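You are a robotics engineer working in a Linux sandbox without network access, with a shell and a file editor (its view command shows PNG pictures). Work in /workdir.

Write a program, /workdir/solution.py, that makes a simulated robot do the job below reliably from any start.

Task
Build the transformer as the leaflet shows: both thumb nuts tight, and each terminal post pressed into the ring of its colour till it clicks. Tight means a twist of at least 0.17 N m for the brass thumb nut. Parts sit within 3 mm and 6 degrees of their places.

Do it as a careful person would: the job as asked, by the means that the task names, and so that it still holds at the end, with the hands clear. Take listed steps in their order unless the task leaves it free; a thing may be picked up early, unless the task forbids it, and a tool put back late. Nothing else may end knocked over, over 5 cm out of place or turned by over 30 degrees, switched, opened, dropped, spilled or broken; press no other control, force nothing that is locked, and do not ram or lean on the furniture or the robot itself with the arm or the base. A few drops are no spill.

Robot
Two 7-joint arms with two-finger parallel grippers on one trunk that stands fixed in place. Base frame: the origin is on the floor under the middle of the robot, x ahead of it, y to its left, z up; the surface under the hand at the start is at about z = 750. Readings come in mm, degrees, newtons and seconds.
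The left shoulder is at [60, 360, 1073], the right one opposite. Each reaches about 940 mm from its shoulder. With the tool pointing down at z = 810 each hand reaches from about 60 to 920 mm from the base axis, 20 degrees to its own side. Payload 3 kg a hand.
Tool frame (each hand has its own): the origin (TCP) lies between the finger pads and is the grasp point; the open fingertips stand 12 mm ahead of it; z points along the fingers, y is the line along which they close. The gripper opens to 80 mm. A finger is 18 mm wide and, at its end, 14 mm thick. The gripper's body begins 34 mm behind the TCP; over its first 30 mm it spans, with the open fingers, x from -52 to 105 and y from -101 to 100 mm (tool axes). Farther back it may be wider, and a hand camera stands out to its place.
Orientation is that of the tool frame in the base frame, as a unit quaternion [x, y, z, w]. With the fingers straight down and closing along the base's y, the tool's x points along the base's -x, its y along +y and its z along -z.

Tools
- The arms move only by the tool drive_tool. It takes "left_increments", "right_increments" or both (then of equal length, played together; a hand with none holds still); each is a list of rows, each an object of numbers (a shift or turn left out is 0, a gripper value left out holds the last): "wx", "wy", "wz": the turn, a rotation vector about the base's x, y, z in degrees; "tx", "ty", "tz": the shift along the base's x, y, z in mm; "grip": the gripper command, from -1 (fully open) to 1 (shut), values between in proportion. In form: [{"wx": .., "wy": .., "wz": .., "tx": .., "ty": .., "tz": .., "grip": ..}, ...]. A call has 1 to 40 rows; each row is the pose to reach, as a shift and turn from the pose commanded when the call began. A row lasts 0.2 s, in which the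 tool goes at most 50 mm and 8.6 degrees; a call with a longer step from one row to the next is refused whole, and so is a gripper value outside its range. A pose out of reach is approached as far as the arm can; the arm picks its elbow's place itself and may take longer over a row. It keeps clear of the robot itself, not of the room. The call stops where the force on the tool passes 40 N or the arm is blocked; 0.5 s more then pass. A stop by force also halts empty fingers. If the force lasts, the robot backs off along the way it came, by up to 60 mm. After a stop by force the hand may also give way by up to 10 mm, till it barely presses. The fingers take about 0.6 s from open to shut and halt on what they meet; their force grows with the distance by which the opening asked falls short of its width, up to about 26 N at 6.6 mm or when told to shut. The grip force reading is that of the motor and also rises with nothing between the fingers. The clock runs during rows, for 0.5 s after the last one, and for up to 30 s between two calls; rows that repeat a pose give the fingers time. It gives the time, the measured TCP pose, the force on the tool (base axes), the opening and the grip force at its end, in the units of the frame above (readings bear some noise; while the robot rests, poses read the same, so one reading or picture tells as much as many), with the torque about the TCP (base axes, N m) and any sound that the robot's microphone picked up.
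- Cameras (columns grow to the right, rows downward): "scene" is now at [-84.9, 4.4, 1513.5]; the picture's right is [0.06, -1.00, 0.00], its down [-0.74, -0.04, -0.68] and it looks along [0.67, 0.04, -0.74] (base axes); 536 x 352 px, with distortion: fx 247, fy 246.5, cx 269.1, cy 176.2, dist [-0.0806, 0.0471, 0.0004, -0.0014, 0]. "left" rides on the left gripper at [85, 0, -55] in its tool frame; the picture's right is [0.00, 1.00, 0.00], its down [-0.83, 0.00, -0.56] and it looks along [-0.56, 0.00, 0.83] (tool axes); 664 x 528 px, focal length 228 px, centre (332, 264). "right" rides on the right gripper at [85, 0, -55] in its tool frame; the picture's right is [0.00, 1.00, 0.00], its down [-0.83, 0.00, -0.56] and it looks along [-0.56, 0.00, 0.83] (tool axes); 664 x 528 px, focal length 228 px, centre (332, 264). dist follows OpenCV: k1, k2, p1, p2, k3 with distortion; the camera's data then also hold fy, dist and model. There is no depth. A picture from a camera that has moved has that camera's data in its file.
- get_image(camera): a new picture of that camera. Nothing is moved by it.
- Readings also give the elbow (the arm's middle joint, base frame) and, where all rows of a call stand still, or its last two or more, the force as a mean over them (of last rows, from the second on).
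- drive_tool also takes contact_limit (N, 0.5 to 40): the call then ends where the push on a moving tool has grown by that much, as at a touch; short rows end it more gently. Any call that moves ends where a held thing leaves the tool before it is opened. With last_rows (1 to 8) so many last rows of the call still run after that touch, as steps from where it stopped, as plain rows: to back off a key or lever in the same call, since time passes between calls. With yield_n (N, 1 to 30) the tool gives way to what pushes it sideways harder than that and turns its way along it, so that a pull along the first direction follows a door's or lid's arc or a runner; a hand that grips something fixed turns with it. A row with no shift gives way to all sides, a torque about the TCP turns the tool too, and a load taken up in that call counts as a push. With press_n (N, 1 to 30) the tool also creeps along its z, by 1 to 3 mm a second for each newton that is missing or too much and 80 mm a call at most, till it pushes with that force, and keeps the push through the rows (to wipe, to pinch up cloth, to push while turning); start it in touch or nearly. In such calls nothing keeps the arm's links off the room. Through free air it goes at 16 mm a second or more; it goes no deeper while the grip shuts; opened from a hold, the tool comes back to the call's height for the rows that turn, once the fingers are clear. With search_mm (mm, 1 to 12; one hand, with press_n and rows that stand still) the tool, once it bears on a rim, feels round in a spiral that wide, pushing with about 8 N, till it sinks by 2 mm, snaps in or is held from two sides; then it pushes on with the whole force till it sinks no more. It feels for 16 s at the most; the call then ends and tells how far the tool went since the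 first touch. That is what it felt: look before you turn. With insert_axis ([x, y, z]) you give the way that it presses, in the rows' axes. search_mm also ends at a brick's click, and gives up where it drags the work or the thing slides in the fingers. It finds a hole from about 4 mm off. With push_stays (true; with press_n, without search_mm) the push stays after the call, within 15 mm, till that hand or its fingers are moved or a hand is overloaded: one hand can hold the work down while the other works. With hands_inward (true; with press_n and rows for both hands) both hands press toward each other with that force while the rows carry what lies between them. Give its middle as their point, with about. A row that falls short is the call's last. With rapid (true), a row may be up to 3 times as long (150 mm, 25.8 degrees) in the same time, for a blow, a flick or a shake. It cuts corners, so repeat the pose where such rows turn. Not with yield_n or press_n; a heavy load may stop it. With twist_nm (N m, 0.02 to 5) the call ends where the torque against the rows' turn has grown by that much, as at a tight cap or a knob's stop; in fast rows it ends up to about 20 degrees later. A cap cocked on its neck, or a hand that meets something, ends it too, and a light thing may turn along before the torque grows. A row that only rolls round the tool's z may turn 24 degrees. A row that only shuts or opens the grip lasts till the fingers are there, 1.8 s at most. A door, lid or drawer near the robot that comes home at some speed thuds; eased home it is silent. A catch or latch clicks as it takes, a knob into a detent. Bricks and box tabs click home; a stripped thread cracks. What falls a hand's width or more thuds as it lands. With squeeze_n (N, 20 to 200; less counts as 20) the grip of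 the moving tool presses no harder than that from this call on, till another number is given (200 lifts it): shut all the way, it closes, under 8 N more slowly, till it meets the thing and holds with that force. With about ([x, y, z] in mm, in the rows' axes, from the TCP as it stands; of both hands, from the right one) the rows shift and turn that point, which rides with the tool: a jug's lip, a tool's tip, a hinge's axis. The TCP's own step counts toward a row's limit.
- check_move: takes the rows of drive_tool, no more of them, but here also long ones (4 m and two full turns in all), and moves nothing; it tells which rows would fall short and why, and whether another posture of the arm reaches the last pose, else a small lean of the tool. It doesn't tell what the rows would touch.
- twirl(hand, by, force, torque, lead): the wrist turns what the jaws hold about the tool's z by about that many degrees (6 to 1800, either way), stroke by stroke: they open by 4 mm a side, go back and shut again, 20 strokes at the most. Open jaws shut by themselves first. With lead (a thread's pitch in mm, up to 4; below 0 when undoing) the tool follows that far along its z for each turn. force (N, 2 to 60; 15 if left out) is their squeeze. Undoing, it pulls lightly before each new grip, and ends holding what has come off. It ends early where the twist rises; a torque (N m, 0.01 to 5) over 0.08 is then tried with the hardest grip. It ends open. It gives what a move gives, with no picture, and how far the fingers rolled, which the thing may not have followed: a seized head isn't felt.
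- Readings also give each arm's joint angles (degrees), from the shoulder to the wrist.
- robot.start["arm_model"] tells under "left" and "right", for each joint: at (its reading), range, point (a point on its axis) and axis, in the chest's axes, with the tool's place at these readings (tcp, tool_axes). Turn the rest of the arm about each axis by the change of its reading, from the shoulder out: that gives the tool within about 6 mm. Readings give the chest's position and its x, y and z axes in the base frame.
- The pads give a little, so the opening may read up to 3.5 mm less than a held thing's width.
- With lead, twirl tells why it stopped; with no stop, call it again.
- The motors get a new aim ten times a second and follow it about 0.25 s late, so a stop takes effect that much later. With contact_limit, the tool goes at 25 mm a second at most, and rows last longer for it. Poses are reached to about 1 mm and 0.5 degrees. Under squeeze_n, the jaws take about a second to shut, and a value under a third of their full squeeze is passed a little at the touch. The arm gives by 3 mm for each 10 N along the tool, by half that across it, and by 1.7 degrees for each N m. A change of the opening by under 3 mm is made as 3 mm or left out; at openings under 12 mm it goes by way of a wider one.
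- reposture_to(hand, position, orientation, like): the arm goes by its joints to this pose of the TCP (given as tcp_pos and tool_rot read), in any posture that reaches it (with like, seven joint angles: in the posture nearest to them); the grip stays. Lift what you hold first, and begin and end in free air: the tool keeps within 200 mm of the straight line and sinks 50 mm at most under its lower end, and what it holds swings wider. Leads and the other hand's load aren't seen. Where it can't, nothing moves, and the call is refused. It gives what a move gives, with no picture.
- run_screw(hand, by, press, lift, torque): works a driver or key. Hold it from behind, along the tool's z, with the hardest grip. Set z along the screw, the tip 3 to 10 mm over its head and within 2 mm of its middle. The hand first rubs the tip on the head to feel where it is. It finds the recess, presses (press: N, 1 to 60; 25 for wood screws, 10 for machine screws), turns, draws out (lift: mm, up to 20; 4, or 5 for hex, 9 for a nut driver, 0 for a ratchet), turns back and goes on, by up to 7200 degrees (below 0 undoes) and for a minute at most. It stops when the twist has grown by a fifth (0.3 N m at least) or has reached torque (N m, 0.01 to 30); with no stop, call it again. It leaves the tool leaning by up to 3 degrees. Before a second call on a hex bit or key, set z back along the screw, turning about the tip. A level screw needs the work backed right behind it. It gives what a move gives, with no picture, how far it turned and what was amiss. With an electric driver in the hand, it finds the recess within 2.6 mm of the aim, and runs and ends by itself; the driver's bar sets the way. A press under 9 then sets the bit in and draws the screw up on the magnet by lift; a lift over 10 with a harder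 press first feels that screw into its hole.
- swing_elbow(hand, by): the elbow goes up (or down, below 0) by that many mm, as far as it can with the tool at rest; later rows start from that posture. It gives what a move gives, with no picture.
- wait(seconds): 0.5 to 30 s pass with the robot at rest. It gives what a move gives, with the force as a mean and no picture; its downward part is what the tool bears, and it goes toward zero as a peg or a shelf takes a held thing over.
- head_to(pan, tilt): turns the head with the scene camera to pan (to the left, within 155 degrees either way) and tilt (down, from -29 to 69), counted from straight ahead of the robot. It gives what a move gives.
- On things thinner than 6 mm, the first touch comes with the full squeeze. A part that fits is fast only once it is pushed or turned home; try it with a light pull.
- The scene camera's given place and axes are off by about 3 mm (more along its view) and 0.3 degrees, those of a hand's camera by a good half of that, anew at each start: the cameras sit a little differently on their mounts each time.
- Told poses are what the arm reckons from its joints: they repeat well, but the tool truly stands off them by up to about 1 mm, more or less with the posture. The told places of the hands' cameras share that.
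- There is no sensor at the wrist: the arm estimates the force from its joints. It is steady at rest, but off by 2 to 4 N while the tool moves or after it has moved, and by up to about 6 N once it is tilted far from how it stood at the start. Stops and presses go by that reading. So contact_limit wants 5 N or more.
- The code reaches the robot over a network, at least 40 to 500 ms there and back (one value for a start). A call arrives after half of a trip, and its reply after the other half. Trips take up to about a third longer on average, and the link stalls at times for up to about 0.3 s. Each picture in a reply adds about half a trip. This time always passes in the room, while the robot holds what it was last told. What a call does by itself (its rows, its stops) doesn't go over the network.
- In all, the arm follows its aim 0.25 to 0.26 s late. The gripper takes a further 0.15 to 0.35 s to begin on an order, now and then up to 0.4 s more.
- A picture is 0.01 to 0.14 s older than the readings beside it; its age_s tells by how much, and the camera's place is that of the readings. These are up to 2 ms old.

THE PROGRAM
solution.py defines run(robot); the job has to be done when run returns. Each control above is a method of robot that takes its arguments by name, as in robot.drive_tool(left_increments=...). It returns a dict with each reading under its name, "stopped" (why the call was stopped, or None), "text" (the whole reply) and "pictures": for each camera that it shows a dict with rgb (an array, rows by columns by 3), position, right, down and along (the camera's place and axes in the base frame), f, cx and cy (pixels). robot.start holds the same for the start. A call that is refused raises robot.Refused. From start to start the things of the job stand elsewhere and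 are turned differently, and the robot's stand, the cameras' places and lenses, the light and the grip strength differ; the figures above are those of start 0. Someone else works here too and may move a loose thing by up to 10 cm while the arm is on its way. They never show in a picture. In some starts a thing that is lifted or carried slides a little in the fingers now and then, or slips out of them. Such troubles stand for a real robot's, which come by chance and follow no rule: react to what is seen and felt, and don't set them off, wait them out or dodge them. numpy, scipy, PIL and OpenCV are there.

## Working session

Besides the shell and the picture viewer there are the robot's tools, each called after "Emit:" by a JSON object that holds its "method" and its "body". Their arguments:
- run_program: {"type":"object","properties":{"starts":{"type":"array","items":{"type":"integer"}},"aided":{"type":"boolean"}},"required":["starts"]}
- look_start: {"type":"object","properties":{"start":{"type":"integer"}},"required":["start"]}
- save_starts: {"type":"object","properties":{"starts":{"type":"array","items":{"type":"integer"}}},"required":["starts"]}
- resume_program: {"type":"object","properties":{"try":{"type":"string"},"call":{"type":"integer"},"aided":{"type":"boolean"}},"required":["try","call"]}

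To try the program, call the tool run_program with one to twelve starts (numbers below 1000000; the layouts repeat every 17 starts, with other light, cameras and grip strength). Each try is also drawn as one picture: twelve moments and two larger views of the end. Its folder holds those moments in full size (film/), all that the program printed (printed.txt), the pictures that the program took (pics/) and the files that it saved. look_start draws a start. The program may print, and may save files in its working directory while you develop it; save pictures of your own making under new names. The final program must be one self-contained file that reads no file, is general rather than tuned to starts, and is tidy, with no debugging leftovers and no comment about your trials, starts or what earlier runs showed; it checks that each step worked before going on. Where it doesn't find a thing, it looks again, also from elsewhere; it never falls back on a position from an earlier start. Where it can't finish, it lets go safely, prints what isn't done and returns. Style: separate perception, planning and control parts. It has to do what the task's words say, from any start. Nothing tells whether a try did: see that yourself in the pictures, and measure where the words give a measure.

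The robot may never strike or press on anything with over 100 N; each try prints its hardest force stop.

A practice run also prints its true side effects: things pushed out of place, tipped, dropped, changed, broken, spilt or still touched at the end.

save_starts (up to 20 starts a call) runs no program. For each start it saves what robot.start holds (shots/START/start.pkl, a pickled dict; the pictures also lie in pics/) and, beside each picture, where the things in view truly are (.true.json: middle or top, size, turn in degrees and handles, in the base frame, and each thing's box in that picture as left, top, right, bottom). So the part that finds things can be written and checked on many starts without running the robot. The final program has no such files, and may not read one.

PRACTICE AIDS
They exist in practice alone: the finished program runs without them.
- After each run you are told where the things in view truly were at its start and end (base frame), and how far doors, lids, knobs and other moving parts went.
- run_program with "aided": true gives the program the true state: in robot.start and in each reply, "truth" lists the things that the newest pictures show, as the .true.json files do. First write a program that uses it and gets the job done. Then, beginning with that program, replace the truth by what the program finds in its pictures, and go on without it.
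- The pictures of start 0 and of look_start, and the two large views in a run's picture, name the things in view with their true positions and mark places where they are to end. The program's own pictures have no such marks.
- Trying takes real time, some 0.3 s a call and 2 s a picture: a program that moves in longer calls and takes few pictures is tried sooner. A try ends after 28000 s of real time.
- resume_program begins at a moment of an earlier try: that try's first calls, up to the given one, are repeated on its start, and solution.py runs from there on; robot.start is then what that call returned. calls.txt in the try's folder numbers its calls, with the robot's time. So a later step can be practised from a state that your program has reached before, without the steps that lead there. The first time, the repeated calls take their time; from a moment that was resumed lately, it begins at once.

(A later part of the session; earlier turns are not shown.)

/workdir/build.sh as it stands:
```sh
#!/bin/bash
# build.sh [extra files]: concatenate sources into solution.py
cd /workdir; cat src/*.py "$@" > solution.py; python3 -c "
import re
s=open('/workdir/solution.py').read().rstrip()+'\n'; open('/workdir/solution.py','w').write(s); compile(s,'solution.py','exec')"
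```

Emit:
{"method": "run_program", "body": {"starts": [1850,1851,1852,1853,1854,1855,1856,1857,1858,1859,1860,1865]}}

```text
start 1850: the program ran to its end; ended at 1340 s after 607 calls; force stops 0; side effects: none; picture: runs/061_start1850/film.png
truly, at the start (base frame, mm): transformer core middle [533.0, 55.0, 820.0], turned -138.0 degrees; green spacer middle [727.0, -27.0, 755.0], turned 136.0 degrees; green spacer middle [716.0, 175.0, 755.0], turned 84.0 degrees; bare copper coil middle [688.0, 96.0, 762.0], turned 46.0 degrees; bare copper coil middle [460.0, 274.0, 762.0], turned 33.0 degrees; green spacer middle [569.0, 423.0, 755.0], turned 39.0 degrees; green spacer middle [827.0, 215.0, 755.0], turned 25.0 degrees; taped coil middle [618.0, 253.0, 760.0], turned 70.0 degrees; taped coil middle [783.0, 315.0, 760.0], turned -99.0 degrees; core yoke middle [809.0, 41.0, 758.0], turned -94.0 degrees; porcelain sleeve middle [687.0, -96.0, 757.0], turned 72.0 degrees; porcelain sleeve middle [606.0, -358.0, 757.0], turned 110.0 degrees; terminal board middle [813.0, -246.0, 766.0], turned -89.0 degrees; brass thumb nut middle [746.0, -383.0, 757.0], turned 10.0 degrees; brass thumb nut middle [419.0, -315.0, 757.0], turned 57.0 degrees; green terminal post middle [560.0, -147.0, 757.0], turned 3.0 degrees
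truly, at the end (base frame, mm): transformer core middle [533.0, 55.0, 820.0], turned -139.0 degrees; green spacer middle [506.0, 31.0, 783.0], turned 41.0 degrees; green spacer middle [559.0, 77.0, 783.0], turned 41.0 degrees; bare copper coil middle [559.0, 77.0, 800.0], turned 41.0 degrees; bare copper coil middle [507.0, 31.0, 800.0], turned 131.0 degrees; taped coil middle [507.0, 31.0, 832.0], turned -139.0 degrees; taped coil middle [560.0, 78.0, 832.0], turned 41.0 degrees; core yoke middle [533.0, 55.0, 853.0], turned -139.0 degrees; terminal board middle [533.0, 54.0, 879.0], turned -139.0 degrees; brass thumb nut middle [590.0, 105.0, 890.0], turned 104.0 degrees; brass thumb nut middle [476.0, 4.0, 890.0], turned -14.0 degrees; green terminal post middle [516.0, 39.0, 888.0], turned -95.0 degrees; black terminal post middle [566.0, 83.0, 888.0], turned 24.0 degrees; red terminal post middle [549.0, 68.0, 888.0], turned 29.0 degrees; yellow terminal post middle [533.0, 54.0, 888.0], turned 71.0 degrees; white switch middle [608.0, -499.0, 765.0], turned -90.0 degrees
The transformer is built: both nuts are tight and all five posts have clicked home.

start 1851: the program ran to its end; ended at 1253 s after 518 calls; force stops 0; side effects: none; picture: runs/061_start1851/film.png
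truly, at the start (base frame, mm): transformer core middle [648.0, -130.0, 820.0], turned -90.0 degrees; green spacer middle [483.0, -268.0, 755.0], turned 73.0 degrees; green spacer middle [786.0, 140.0, 755.0], turned 153.0 degrees; bare copper coil middle [561.0, 20.0, 762.0], turned -104.0 degrees; bare copper coil middle [680.0, 260.0, 762.0], turned 60.0 degrees; green spacer middle [479.0, 95.0, 755.0], turned 39.0 degrees; green spacer middle [767.0, 55.0, 755.0], turned 81.0 degrees; taped coil middle [694.0, 25.0, 760.0], turned -1.0 degrees; taped coil middle [686.0, 109.0, 760.0], turned 176.0 degrees; core yoke middle [763.0, -122.0, 758.0], turned -93.0 degrees; porcelain sleeve middle [519.0, -355.0, 757.0], turned -140.0 degrees; porcelain sleeve middle [586.0, -535.0, 757.0], turned 74.0 degrees; terminal board middle [734.0, -380.0, 766.0], turned -101.0 degrees; brass thumb nut middle [543.0, -550.0, 757.0], turned 102.0 degrees; brass thumb nut middle [771.0, -252.0, 757.0], turned 81.0 degrees; green terminal post middle [530.0, -114.0, 757.0], turned -159.0 degrees
truly, at the end (base frame, mm): transformer core middle [648.0, -130.0, 820.0], turned -90.0 degrees; green spacer middle [648.0, -165.0, 817.0], turned -180.0 degrees; green spacer middle [648.0, -96.0, 783.0], turned 89.0 degrees; bare copper coil middle [648.0, -166.0, 800.0], turned 0.0 degrees; bare copper coil middle [648.0, -96.0, 800.0], turned 90.0 degrees; green spacer middle [648.0, -166.0, 783.0], turned 91.0 degrees; green spacer middle [649.0, -95.0, 817.0], turned 0.0 degrees; taped coil middle [648.0, -165.0, 832.0], turned 90.0 degrees; taped coil middle [649.0, -96.0, 832.0], turned 90.0 degrees; core yoke middle [649.0, -130.0, 853.0], turned -90.0 degrees; porcelain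 sleeve middle [648.0, -205.0, 868.0], turned -81.0 degrees; terminal board middle [649.0, -130.0, 879.0], turned -90.0 degrees; brass thumb nut middle [648.0, -206.0, 890.0], turned -120.0 degrees; brass thumb nut middle [648.0, -54.0, 890.0], turned 13.0 degrees; green terminal post middle [649.0, -152.0, 888.0], turned -134.0 degrees; black terminal post middle [649.0, -86.0, 888.0], turned -44.0 degrees
The transformer is built: both nuts are tight and all five posts have clicked home.

start 1852: the program ran to its end; ended at 1568 s after 610 calls; force stops 0; side effects: none; picture: runs/061_start1852/film.png
truly, at the start (base frame, mm): transformer core middle [698.0, -30.0, 820.0], turned -90.0 degrees; green spacer middle [546.0, -155.0, 755.0], turned 61.0 degrees; green spacer middle [744.0, 232.0, 755.0], turned -39.0 degrees; bare copper coil middle [650.0, 377.0, 762.0], turned 67.0 degrees; bare copper coil middle [811.0, 313.0, 762.0], turned 107.0 degrees; green spacer middle [487.0, 345.0, 755.0], turned -17.0 degrees; green spacer middle [784.0, 115.0, 755.0], turned -36.0 degrees; taped coil middle [505.0, 157.0, 760.0], turned -65.0 degrees; taped coil middle [628.0, 177.0, 760.0], turned 148.0 degrees; core yoke middle [537.0, 16.0, 758.0], turned 153.0 degrees; porcelain sleeve middle [542.0, -446.0, 757.0], turned 2.0 degrees; porcelain sleeve middle [638.0, -319.0, 757.0], turned 78.0 degrees; terminal board middle [768.0, -277.0, 766.0], turned -88.0 degrees; brass thumb nut middle [621.0, -253.0, 757.0], turned 135.0 degrees; brass thumb nut middle [636.0, -188.0, 757.0], turned 155.0 degrees; green terminal post middle [597.0, -73.0, 757.0], turned -102.0 degrees
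truly, at the end (base frame, mm): transformer core middle [695.0, 127.0, 820.0], turned -91.0 degrees; green spacer middle [694.0, 92.0, 783.0], turned 90.0 degrees; green spacer middle [695.0, 162.0, 783.0], turned -91.0 degrees; bare copper coil middle [695.0, 92.0, 800.0], turned -1.0 degrees; bare copper coil middle [695.0, 162.0, 800.0], turned 89.0 degrees; green spacer middle [695.0, 92.0, 817.0], turned -1.0 degrees; green spacer middle [696.0, 162.0, 817.0], turned 0.0 degrees; taped coil middle [695.0, 92.0, 832.0], turned -1.0 degrees; taped coil middle [696.0, 162.0, 832.0], turned 180.0 degrees; core yoke middle [695.0, 127.0, 853.0], turned 89.0 degrees; porcelain sleeve middle [694.0, 51.0, 868.0], turned 75.0 degrees; terminal board middle [695.0, 127.0, 879.0], turned -91.0 degrees; brass thumb nut middle [694.0, 51.0, 890.0], turned 150.0 degrees; brass thumb nut middle [696.0, 203.0, 890.0], turned 113.0 degrees; green terminal post middle [695.0, 105.0, 888.0], turned -49.0 degrees; black terminal post middle [696.0, 171.0, 888.0], turned -60.0 degrees
The transformer is built: both nuts are tight and all five posts have clicked home.

start 1853: the program ran to its end; ended at 1442 s after 618 calls; force stops 0; side effects: none; picture: runs/061_start1853/film.png
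truly, at the start (base frame, mm): transformer core middle [648.0, 70.0, 820.0], turned -90.0 degrees; green spacer middle [519.0, 54.0, 755.0], turned 163.0 degrees; green spacer middle [604.0, 451.0, 755.0], turned 80.0 degrees; bare copper coil middle [440.0, 293.0, 762.0], turned -12.0 degrees; bare copper coil middle [561.0, 286.0, 762.0], turned -32.0 degrees; green spacer middle [703.0, 446.0, 755.0], turned 32.0 degrees; green spacer middle [552.0, 155.0, 755.0], turned 72.0 degrees; taped coil middle [468.0, 374.0, 760.0], turned -138.0 degrees; taped coil middle [465.0, 172.0, 760.0], turned -140.0 degrees; core yoke middle [765.0, 194.0, 758.0], turned 93.0 degrees; porcelain sleeve middle [585.0, -148.0, 757.0], turned 4.0 degrees; porcelain sleeve middle [531.0, -223.0, 757.0], turned -112.0 degrees; terminal board middle [708.0, -162.0, 766.0], turned -91.0 degrees; brass thumb nut middle [425.0, -211.0, 757.0], turned -24.0 degrees; brass thumb nut middle [782.0, -71.0, 757.0], turned -67.0 degrees; green terminal post middle [737.0, 36.0, 757.0], turned -92.0 degrees
truly, at the end (base frame, mm): transformer core middle [648.0, 70.0, 820.0], turned -90.0 degrees; green spacer middle [648.0, 105.0, 817.0], turned 90.0 degrees; green spacer middle [648.0, 35.0, 817.0], turned 90.0 degrees; bare copper coil middle [648.0, 35.0, 800.0], turned 0.0 degrees; bare copper coil middle [649.0, 105.0, 800.0], turned 0.0 degrees; green spacer middle [648.0, 105.0, 783.0], turned -90.0 degrees; green spacer middle [649.0, 36.0, 783.0], turned -180.0 degrees; taped coil middle [649.0, 35.0, 832.0], turned 90.0 degrees; taped coil middle [649.0, 106.0, 832.0], turned -180.0 degrees; core yoke middle [649.0, 71.0, 853.0], turned 90.0 degrees; porcelain sleeve middle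 [648.0, -6.0, 868.0], turned 8.0 degrees; terminal board middle [648.0, 70.0, 879.0], turned -90.0 degrees; brass thumb nut middle [648.0, 146.0, 890.0], turned 45.0 degrees; brass thumb nut middle [648.0, -6.0, 890.0], turned -73.0 degrees; green terminal post middle [648.0, 48.0, 888.0], turned -11.0 degrees; black terminal post middle [648.0, 114.0, 888.0], turned 71.0 degrees
The transformer is built: both nuts are tight and all five posts have clicked home.

start 1854: the program ran to its end; ended at 1336 s after 537 calls; force stops 0; side effects: none; picture: runs/061_start1854/film.png
truly, at the start (base frame, mm): transformer core middle [748.0, 70.0, 820.0], turned -90.0 degrees; green spacer middle [673.0, 417.0, 755.0], turned -36.0 degrees; green spacer middle [549.0, 48.0, 755.0], turned 120.0 degrees; bare copper coil middle [586.0, 258.0, 762.0], turned -7.0 degrees; bare copper coil middle [818.0, 443.0, 762.0], turned -160.0 degrees; green spacer middle [734.0, 286.0, 755.0], turned -163.0 degrees; green spacer middle [839.0, 304.0, 755.0], turned -150.0 degrees; taped coil middle [625.0, 140.0, 760.0], turned 7.0 degrees; taped coil middle [648.0, 332.0, 760.0], turned 174.0 degrees; core yoke middle [851.0, 122.0, 758.0], turned 107.0 degrees; porcelain sleeve middle [631.0, -143.0, 757.0], turned 164.0 degrees; porcelain sleeve middle [851.0, -38.0, 757.0], turned -67.0 degrees; terminal board middle [814.0, -189.0, 766.0], turned -88.0 degrees; brass thumb nut middle [651.0, -234.0, 757.0], turned -20.0 degrees; brass thumb nut middle [687.0, -95.0, 757.0], turned -38.0 degrees; green terminal post middle [922.0, -173.0, 757.0], turned -91.0 degrees
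truly, at the end (base frame, mm): transformer core middle [747.0, 70.0, 820.0], turned -90.0 degrees; green spacer middle [748.0, 105.0, 817.0], turned 0.0 degrees; green spacer middle [748.0, 35.0, 783.0], turned 180.0 degrees; bare copper coil middle [748.0, 35.0, 800.0], turned 1.0 degrees; bare copper coil middle [748.0, 106.0, 800.0], turned 90.0 degrees; green spacer middle [748.0, 105.0, 783.0], turned 90.0 degrees; green spacer middle [748.0, 36.0, 817.0], turned 0.0 degrees; taped coil middle [748.0, 105.0, 832.0], turned -90.0 degrees; taped coil middle [748.0, 35.0, 832.0], turned -90.0 degrees; core yoke middle [748.0, 71.0, 853.0], turned 90.0 degrees; porcelain sleeve middle [748.0, -5.0, 868.0], turned 9.0 degrees; terminal board middle [748.0, 70.0, 879.0], turned -90.0 degrees; brass thumb nut middle [748.0, -6.0, 890.0], turned 28.0 degrees; brass thumb nut middle [747.0, 146.0, 890.0], turned 72.0 degrees; green terminal post middle [748.0, 48.0, 888.0], turned -89.0 degrees; black terminal post middle [748.0, 114.0, 888.0], turned 110.0 degrees
The transformer is built: both nuts are tight and all five posts have clicked home.

start 1855: the program ran to its end; ended at 1322 s after 577 calls; force stops 0; side effects: none; picture: runs/061_start1855/film.png
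truly, at the start (base frame, mm): transformer core middle [645.0, 17.0, 820.0], turned -97.0 degrees; green spacer middle [523.0, 65.0, 755.0], turned -45.0 degrees; green spacer middle [464.0, 261.0, 755.0], turned -53.0 degrees; bare copper coil middle [640.0, 342.0, 762.0], turned 124.0 degrees; bare copper coil middle [882.0, 284.0, 762.0], turned 31.0 degrees; green spacer middle [671.0, 426.0, 755.0], turned 68.0 degrees; green spacer middle [705.0, 191.0, 755.0], turned -73.0 degrees; taped coil middle [532.0, 367.0, 760.0], turned 128.0 degrees; taped coil middle [529.0, 161.0, 760.0], turned 56.0 degrees; core yoke middle [752.0, 30.0, 758.0], turned -89.0 degrees; porcelain sleeve middle [604.0, 179.0, 757.0], turned 94.0 degrees; porcelain sleeve middle [465.0, -43.0, 757.0], turned -96.0 degrees; terminal board middle [728.0, -230.0, 766.0], turned -90.0 degrees; brass thumb nut middle [794.0, -350.0, 757.0], turned 99.0 degrees; brass thumb nut middle [484.0, -238.0, 757.0], turned -104.0 degrees; green terminal post middle [743.0, -94.0, 757.0], turned -170.0 degrees
truly, at the end (base frame, mm): transformer core middle [645.0, 17.0, 820.0], turned -97.0 degrees; green spacer middle [641.0, -19.0, 783.0], turned 83.0 degrees; green spacer middle [641.0, -18.0, 817.0], turned -7.0 degrees; bare copper coil middle [650.0, 52.0, 800.0], turned 83.0 degrees; bare copper coil middle [641.0, -19.0, 800.0], turned 173.0 degrees; green spacer middle [650.0, 52.0, 817.0], turned -97.0 degrees; green spacer middle [650.0, 51.0, 783.0], turned -97.0 degrees; taped coil middle [641.0, -19.0, 832.0], turned -97.0 degrees; taped coil middle [650.0, 51.0, 832.0], turned 83.0 degrees; core yoke middle [646.0, 16.0, 853.0], turned -97.0 degrees; porcelain sleeve middle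 [636.0, -59.0, 868.0], turned -122.0 degrees; terminal board middle [646.0, 16.0, 879.0], turned -97.0 degrees; brass thumb nut middle [655.0, 92.0, 890.0], turned -171.0 degrees; brass thumb nut middle [636.0, -59.0, 890.0], turned -75.0 degrees; green terminal post middle [643.0, -6.0, 888.0], turned -22.0 degrees; black terminal post middle [651.0, 59.0, 888.0], turned 48.0 degrees
The transformer is built: both nuts are tight and all five posts have clicked home.

start 1856: the program ran to its end; ended at 1496 s after 632 calls; force stops 0; side effects: none; picture: runs/061_start1856/film.png
truly, at the start (base frame, mm): transformer core middle [744.0, -94.0, 820.0], turned -88.0 degrees; green spacer middle [574.0, 54.0, 755.0], turned -169.0 degrees; green spacer middle [678.0, 274.0, 755.0], turned 94.0 degrees; bare copper coil middle [818.0, 317.0, 762.0], turned 106.0 degrees; bare copper coil middle [742.0, 84.0, 762.0], turned -135.0 degrees; green spacer middle [492.0, 68.0, 755.0], turned -173.0 degrees; green spacer middle [882.0, 111.0, 755.0], turned -177.0 degrees; taped coil middle [890.0, 202.0, 760.0], turned -67.0 degrees; taped coil middle [726.0, 180.0, 760.0], turned 138.0 degrees; core yoke middle [867.0, -68.0, 758.0], turned -107.0 degrees; porcelain sleeve middle [658.0, -325.0, 757.0], turned 94.0 degrees; porcelain sleeve middle [628.0, -69.0, 757.0], turned 0.0 degrees; terminal board middle [864.0, -338.0, 766.0], turned -87.0 degrees; brass thumb nut middle [864.0, -198.0, 757.0], turned 24.0 degrees; brass thumb nut middle [665.0, -424.0, 757.0], turned 36.0 degrees; green terminal post middle [541.0, -149.0, 757.0], turned 168.0 degrees
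truly, at the end (base frame, mm): transformer core middle [745.0, -93.0, 820.0], turned -88.0 degrees; green spacer middle [743.0, -59.0, 783.0], turned 92.0 degrees; green spacer middle [744.0, -59.0, 817.0], turned 2.0 degrees; bare copper coil middle [747.0, -128.0, 800.0], turned 2.0 degrees; bare copper coil middle [744.0, -58.0, 800.0], turned 92.0 degrees; green spacer middle [746.0, -128.0, 783.0], turned -178.0 degrees; green spacer middle [747.0, -129.0, 817.0], turned -88.0 degrees; taped coil middle [747.0, -128.0, 832.0], turned 92.0 degrees; taped coil middle [744.0, -58.0, 832.0], turned -178.0 degrees; core yoke middle [745.0, -93.0, 853.0], turned 92.0 degrees; porcelain sleeve middle [748.0, -169.0, 868.0], turned 147.0 degrees; terminal board middle [745.0, -94.0, 879.0], turned -88.0 degrees; brass thumb nut middle [748.0, -169.0, 890.0], turned 166.0 degrees; brass thumb nut middle [742.0, -18.0, 890.0], turned -59.0 degrees; green terminal post middle [746.0, -116.0, 888.0], turned -99.0 degrees; black terminal post middle [744.0, -50.0, 888.0], turned 93.0 degrees
The transformer is built: both nuts are tight and all five posts have clicked home.

start 1857: the program ran to its end; ended at 1437 s after 653 calls; force stops 0; side effects: none; picture: runs/061_start1857/film.png
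truly, at the start (base frame, mm): transformer core middle [748.0, 20.0, 820.0], turned -90.0 degrees; green spacer middle [708.0, 179.0, 755.0], turned 31.0 degrees; green spacer middle [648.0, 333.0, 755.0], turned -24.0 degrees; bare copper coil middle [708.0, 255.0, 762.0], turned 1.0 degrees; bare copper coil middle [720.0, 420.0, 762.0], turned -165.0 degrees; green spacer middle [526.0, 217.0, 755.0], turned 58.0 degrees; green spacer middle [767.0, 341.0, 755.0], turned 71.0 degrees; taped coil middle [555.0, 335.0, 760.0], turned -91.0 degrees; taped coil middle [872.0, 251.0, 760.0], turned 145.0 degrees; core yoke middle [873.0, 45.0, 758.0], turned -74.0 degrees; porcelain sleeve middle [941.0, -348.0, 757.0], turned 164.0 degrees; porcelain sleeve middle [522.0, 68.0, 757.0], turned 53.0 degrees; terminal board middle [828.0, -183.0, 766.0], turned -94.0 degrees; brass thumb nut middle [655.0, -41.0, 757.0], turned 92.0 degrees; brass thumb nut middle [773.0, -386.0, 757.0], turned -136.0 degrees; green terminal post middle [634.0, 89.0, 757.0], turned 48.0 degrees
truly, at the end (base frame, mm): transformer core middle [748.0, 20.0, 820.0], turned -90.0 degrees; green spacer middle [747.0, 55.0, 817.0], turned -90.0 degrees; green spacer middle [747.0, -15.0, 817.0], turned 0.0 degrees; bare copper coil middle [747.0, -15.0, 800.0], turned 90.0 degrees; bare copper coil middle [748.0, 55.0, 800.0], turned -180.0 degrees; green spacer middle [748.0, -14.0, 783.0], turned -180.0 degrees; green spacer middle [748.0, 55.0, 783.0], turned 1.0 degrees; taped coil middle [747.0, 55.0, 832.0], turned -90.0 degrees; taped coil middle [747.0, -15.0, 832.0], turned 0.0 degrees; core yoke middle [747.0, 20.0, 853.0], turned -90.0 degrees; porcelain sleeve middle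 [748.0, -55.0, 868.0], turned 179.0 degrees; terminal board middle [748.0, 20.0, 879.0], turned -90.0 degrees; brass thumb nut middle [748.0, -56.0, 890.0], turned -17.0 degrees; green terminal post middle [748.0, -2.0, 888.0], turned -85.0 degrees; blue terminal post middle [748.0, -24.0, 888.0], turned -92.0 degrees; red terminal post middle [748.0, 42.0, 888.0], turned 106.0 degrees
The transformer is built: both nuts are tight and all five posts have clicked home.

start 1858: the program ran to its end; ended at 1386 s after 597 calls; force stops 0; side effects: none; picture: runs/061_start1858/film.png
truly, at the start (base frame, mm): transformer core middle [693.0, -34.0, 820.0], turned 95.0 degrees; green spacer middle [569.0, 69.0, 755.0], turned 23.0 degrees; green spacer middle [606.0, 299.0, 755.0], turned -148.0 degrees; bare copper coil middle [716.0, 116.0, 762.0], turned -94.0 degrees; bare copper coil middle [684.0, 283.0, 762.0], turned -92.0 degrees; green spacer middle [638.0, 202.0, 755.0], turned 39.0 degrees; green spacer middle [780.0, 250.0, 755.0], turned 50.0 degrees; taped coil middle [800.0, 353.0, 760.0], turned -51.0 degrees; taped coil middle [793.0, -2.0, 760.0], turned 91.0 degrees; core yoke middle [485.0, -16.0, 758.0], turned 90.0 degrees; porcelain sleeve middle [630.0, -271.0, 757.0], turned 133.0 degrees; porcelain sleeve middle [806.0, -137.0, 757.0], turned -60.0 degrees; terminal board middle [789.0, -260.0, 766.0], turned -93.0 degrees; brass thumb nut middle [753.0, -430.0, 757.0], turned -77.0 degrees; brass thumb nut middle [544.0, -295.0, 757.0], turned -115.0 degrees; green terminal post middle [607.0, -358.0, 757.0], turned 82.0 degrees
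truly, at the end (base frame, mm): transformer core middle [694.0, -34.0, 820.0], turned 95.0 degrees; green spacer middle [697.0, -69.0, 783.0], turned 5.0 degrees; green spacer middle [698.0, -68.0, 817.0], turned -85.0 degrees; bare copper coil middle [690.0, 1.0, 800.0], turned -175.0 degrees; bare copper coil middle [698.0, -68.0, 800.0], turned 5.0 degrees; green spacer middle [691.0, 0.0, 817.0], turned -85.0 degrees; green spacer middle [691.0, 1.0, 783.0], turned 95.0 degrees; taped coil middle [691.0, 0.0, 832.0], turned 5.0 degrees; taped coil middle [698.0, -68.0, 832.0], turned 95.0 degrees; core yoke middle [695.0, -34.0, 853.0], turned 95.0 degrees; porcelain sleeve middle [701.0, -109.0, 868.0], turned -131.0 degrees; terminal board middle [695.0, -34.0, 879.0], turned -85.0 degrees; brass thumb nut middle [687.0, 42.0, 890.0], turned 50.0 degrees; brass thumb nut middle [701.0, -110.0, 890.0], turned -150.0 degrees; green terminal post middle [697.0, -56.0, 888.0], turned -37.0 degrees; black terminal post middle [691.0, 10.0, 888.0], turned 81.0 degrees
The transformer is built: both nuts are tight and all five posts have clicked home.

start 1859: the program ran to its end; ended at 1451 s after 593 calls; force stops 0; side effects: none; picture: runs/061_start1859/film.png
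truly, at the start (base frame, mm): transformer core middle [656.0, -142.0, 820.0], turned -89.0 degrees; green spacer middle [432.0, -55.0, 755.0], turned -94.0 degrees; green spacer middle [437.0, 70.0, 755.0], turned 139.0 degrees; bare copper coil middle [682.0, 22.0, 762.0], turned -94.0 degrees; bare copper coil middle [474.0, 252.0, 762.0], turned 156.0 degrees; green spacer middle [593.0, 127.0, 755.0], turned -38.0 degrees; green spacer middle [685.0, 99.0, 755.0], turned 57.0 degrees; taped coil middle [806.0, 171.0, 760.0], turned 138.0 degrees; taped coil middle [555.0, -62.0, 760.0], turned -81.0 degrees; core yoke middle [767.0, -81.0, 758.0], turned -78.0 degrees; porcelain sleeve middle [912.0, -364.0, 757.0], turned -83.0 degrees; porcelain sleeve middle [484.0, -132.0, 757.0], turned 139.0 degrees; terminal board middle [737.0, -351.0, 766.0], turned -79.0 degrees; brass thumb nut middle [429.0, -212.0, 757.0], turned -115.0 degrees; brass thumb nut middle [713.0, -552.0, 757.0], turned -132.0 degrees; green terminal post middle [656.0, -533.0, 757.0], turned 95.0 degrees
truly, at the end (base frame, mm): transformer core middle [656.0, -142.0, 820.0], turned -89.0 degrees; green spacer middle [657.0, -107.0, 817.0], turned 1.0 degrees; green spacer middle [657.0, -176.0, 817.0], turned -89.0 degrees; bare copper coil middle [656.0, -107.0, 800.0], turned -90.0 degrees; bare copper coil middle [657.0, -176.0, 800.0], turned -179.0 degrees; green spacer middle [657.0, -177.0, 783.0], turned 90.0 degrees; green spacer middle [657.0, -107.0, 783.0], turned 91.0 degrees; taped coil middle [657.0, -177.0, 832.0], turned -179.0 degrees; taped coil middle [657.0, -107.0, 832.0], turned -180.0 degrees; core yoke middle [657.0, -141.0, 853.0], turned -89.0 degrees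; porcelain sleeve middle [658.0, -217.0, 868.0], turned 144.0 degrees; terminal board middle [657.0, -142.0, 879.0], turned -89.0 degrees; brass thumb nut middle [657.0, -218.0, 890.0], turned 131.0 degrees; brass thumb nut middle [655.0, -66.0, 890.0], turned -165.0 degrees; green terminal post middle [657.0, -164.0, 888.0], turned -30.0 degrees; black terminal post middle [657.0, -98.0, 888.0], turned 108.0 degrees
The transformer is built: both nuts are tight and all five posts have clicked home.

start 1860: the program ran to its end; ended at 1277 s after 546 calls; force stops 0; side effects: none; picture: runs/061_start1860/film.png
truly, at the start (base frame, mm): transformer core middle [666.0, -69.0, 820.0], turned -101.0 degrees; green spacer middle [539.0, 203.0, 755.0], turned -65.0 degrees; green spacer middle [485.0, 90.0, 755.0], turned -67.0 degrees; bare copper coil middle [442.0, 188.0, 762.0], turned -15.0 degrees; bare copper coil middle [669.0, 286.0, 762.0], turned -167.0 degrees; green spacer middle [504.0, -135.0, 755.0], turned 174.0 degrees; green spacer middle [550.0, -43.0, 755.0], turned -117.0 degrees; taped coil middle [748.0, 272.0, 760.0], turned 26.0 degrees; taped coil middle [700.0, 115.0, 760.0], turned -167.0 degrees; core yoke middle [762.0, -65.0, 758.0], turned -90.0 degrees; porcelain sleeve middle [434.0, -376.0, 757.0], turned 129.0 degrees; porcelain sleeve middle [415.0, -330.0, 757.0], turned 3.0 degrees; terminal board middle [728.0, -330.0, 766.0], turned -90.0 degrees; brass thumb nut middle [594.0, -267.0, 757.0], turned 48.0 degrees; brass thumb nut middle [803.0, -345.0, 757.0], turned -37.0 degrees; green terminal post middle [754.0, -446.0, 757.0], turned -166.0 degrees
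truly, at the end (base frame, mm): transformer core middle [666.0, -68.0, 820.0], turned -101.0 degrees; green spacer middle [659.0, -102.0, 817.0], turned -100.0 degrees; green spacer middle [659.0, -103.0, 783.0], turned -11.0 degrees; bare copper coil middle [659.0, -103.0, 800.0], turned 79.0 degrees; bare copper coil middle [673.0, -34.0, 800.0], turned 79.0 degrees; green spacer middle [672.0, -34.0, 783.0], turned 80.0 degrees; green spacer middle [672.0, -35.0, 817.0], turned 169.0 degrees; taped coil middle [672.0, -34.0, 832.0], turned -11.0 degrees; taped coil middle [659.0, -103.0, 832.0], turned -10.0 degrees; core yoke middle [666.0, -68.0, 853.0], turned -101.0 degrees; porcelain sleeve middle [651.0, -143.0, 868.0], turned 87.0 degrees; terminal board middle [666.0, -68.0, 879.0], turned -100.0 degrees; brass thumb nut middle [652.0, -143.0, 890.0], turned 46.0 degrees; brass thumb nut middle [680.0, 6.0, 890.0], turned 56.0 degrees; green terminal post middle [662.0, -90.0, 888.0], turned -72.0 degrees; black terminal post middle [673.0, -25.0, 888.0], turned 38.0 degrees
The transformer is built: both nuts are tight and all five posts have clicked home.

start 1865: the program ran to its end; ended at 1332 s after 593 calls; force stops 0; side effects: none; picture: runs/061_start1865/film.png
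truly, at the start (base frame, mm): transformer core middle [652.0, -147.0, 820.0], turned -82.0 degrees; green spacer middle [446.0, 77.0, 755.0], turned -76.0 degrees; green spacer middle [464.0, 215.0, 755.0], turned 60.0 degrees; bare copper coil middle [532.0, 43.0, 762.0], turned -122.0 degrees; bare copper coil middle [673.0, 271.0, 762.0], turned -169.0 degrees; green spacer middle [791.0, 198.0, 755.0], turned 67.0 degrees; green spacer middle [679.0, 6.0, 755.0], turned 82.0 degrees; taped coil middle [582.0, 261.0, 760.0], turned -78.0 degrees; taped coil middle [624.0, 147.0, 760.0], turned -40.0 degrees; core yoke middle [750.0, -132.0, 758.0], turned -97.0 degrees; porcelain sleeve middle [517.0, -258.0, 757.0], turned 175.0 degrees; porcelain sleeve middle [504.0, -94.0, 757.0], turned 27.0 degrees; terminal board middle [725.0, -378.0, 766.0], turned -87.0 degrees; brass thumb nut middle [797.0, -289.0, 757.0], turned -57.0 degrees; brass thumb nut middle [532.0, -408.0, 757.0], turned -66.0 degrees; green terminal post middle [799.0, -399.0, 757.0], turned -160.0 degrees
truly, at the end (base frame, mm): transformer core middle [655.0, -145.0, 820.0], turned -82.0 degrees; green spacer middle [660.0, -180.0, 783.0], turned 8.0 degrees; green spacer middle [660.0, -180.0, 817.0], turned -172.0 degrees; bare copper coil middle [660.0, -180.0, 800.0], turned -82.0 degrees; bare copper coil middle [650.0, -111.0, 800.0], turned 98.0 degrees; green spacer middle [650.0, -111.0, 783.0], turned 98.0 degrees; green spacer middle [650.0, -111.0, 817.0], turned 98.0 degrees; taped coil middle [660.0, -181.0, 832.0], turned 98.0 degrees; taped coil middle [650.0, -111.0, 832.0], turned 8.0 degrees; core yoke middle [655.0, -146.0, 853.0], turned 98.0 degrees; porcelain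 sleeve middle [666.0, -221.0, 868.0], turned -118.0 degrees; porcelain sleeve middle [644.0, -70.0, 868.0], turned 134.0 degrees; terminal board middle [655.0, -146.0, 879.0], turned -82.0 degrees; brass thumb nut middle [644.0, -70.0, 890.0], turned -41.0 degrees; brass thumb nut middle [665.0, -221.0, 890.0], turned 42.0 degrees; green terminal post middle [659.0, -168.0, 888.0], turned -10.0 degrees
The transformer is built: both nuts are tight and all five posts have clicked home.
```

```bash
cd /workdir; cp -r src src_061; for s in runs/061_start*; do echo "== ${s: -4} slips $(grep -c 'STOP.*held thing left' $s/log.txt) maxJ5 $(grep -o ' J [-0-9 ]*' $s/log.txt | awk '{v=$6<0?-$6:$6; if(v>m)m=v} END{print m}') $(grep TROUBLE $s/log.txt | grep -v 'held thing' | cut -c9-100 | uniq -c | head -6 | tr -s ' ' | tr '\n' ';')"; done; ./build.sh
```

```text
== 1850 slips 0 maxJ5 120 
== 1851 slips 0 maxJ5 146 
== 1852 slips 1 maxJ5 122  1 the jaws read 0 mm on the spacer;
== 1853 slips 0 maxJ5 96 
== 1854 slips 0 maxJ5 134 
== 1855 slips 0 maxJ5 95 
== 1856 slips 0 maxJ5 126  1 the taped coil cannot be put on as it is held;
== 1857 slips 0 maxJ5 122 
== 1858 slips 0 maxJ5 137 
== 1859 slips 2 maxJ5 106 
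== 1860 slips 0 maxJ5 134 
== 1865 slips 2 maxJ5 116 
```

```bash
cd /workdir; grep -c '_log\|pickle\|open(' solution.py; wc -l solution.py; md5sum solution.py; grep -n -i 'start [0-9]\|trial\|debug\|earlier run\|layout' solution.py
```

```text
0
2456 solution.py
a636ad7e0cada79c4f58aab887196d3e  solution.py
```

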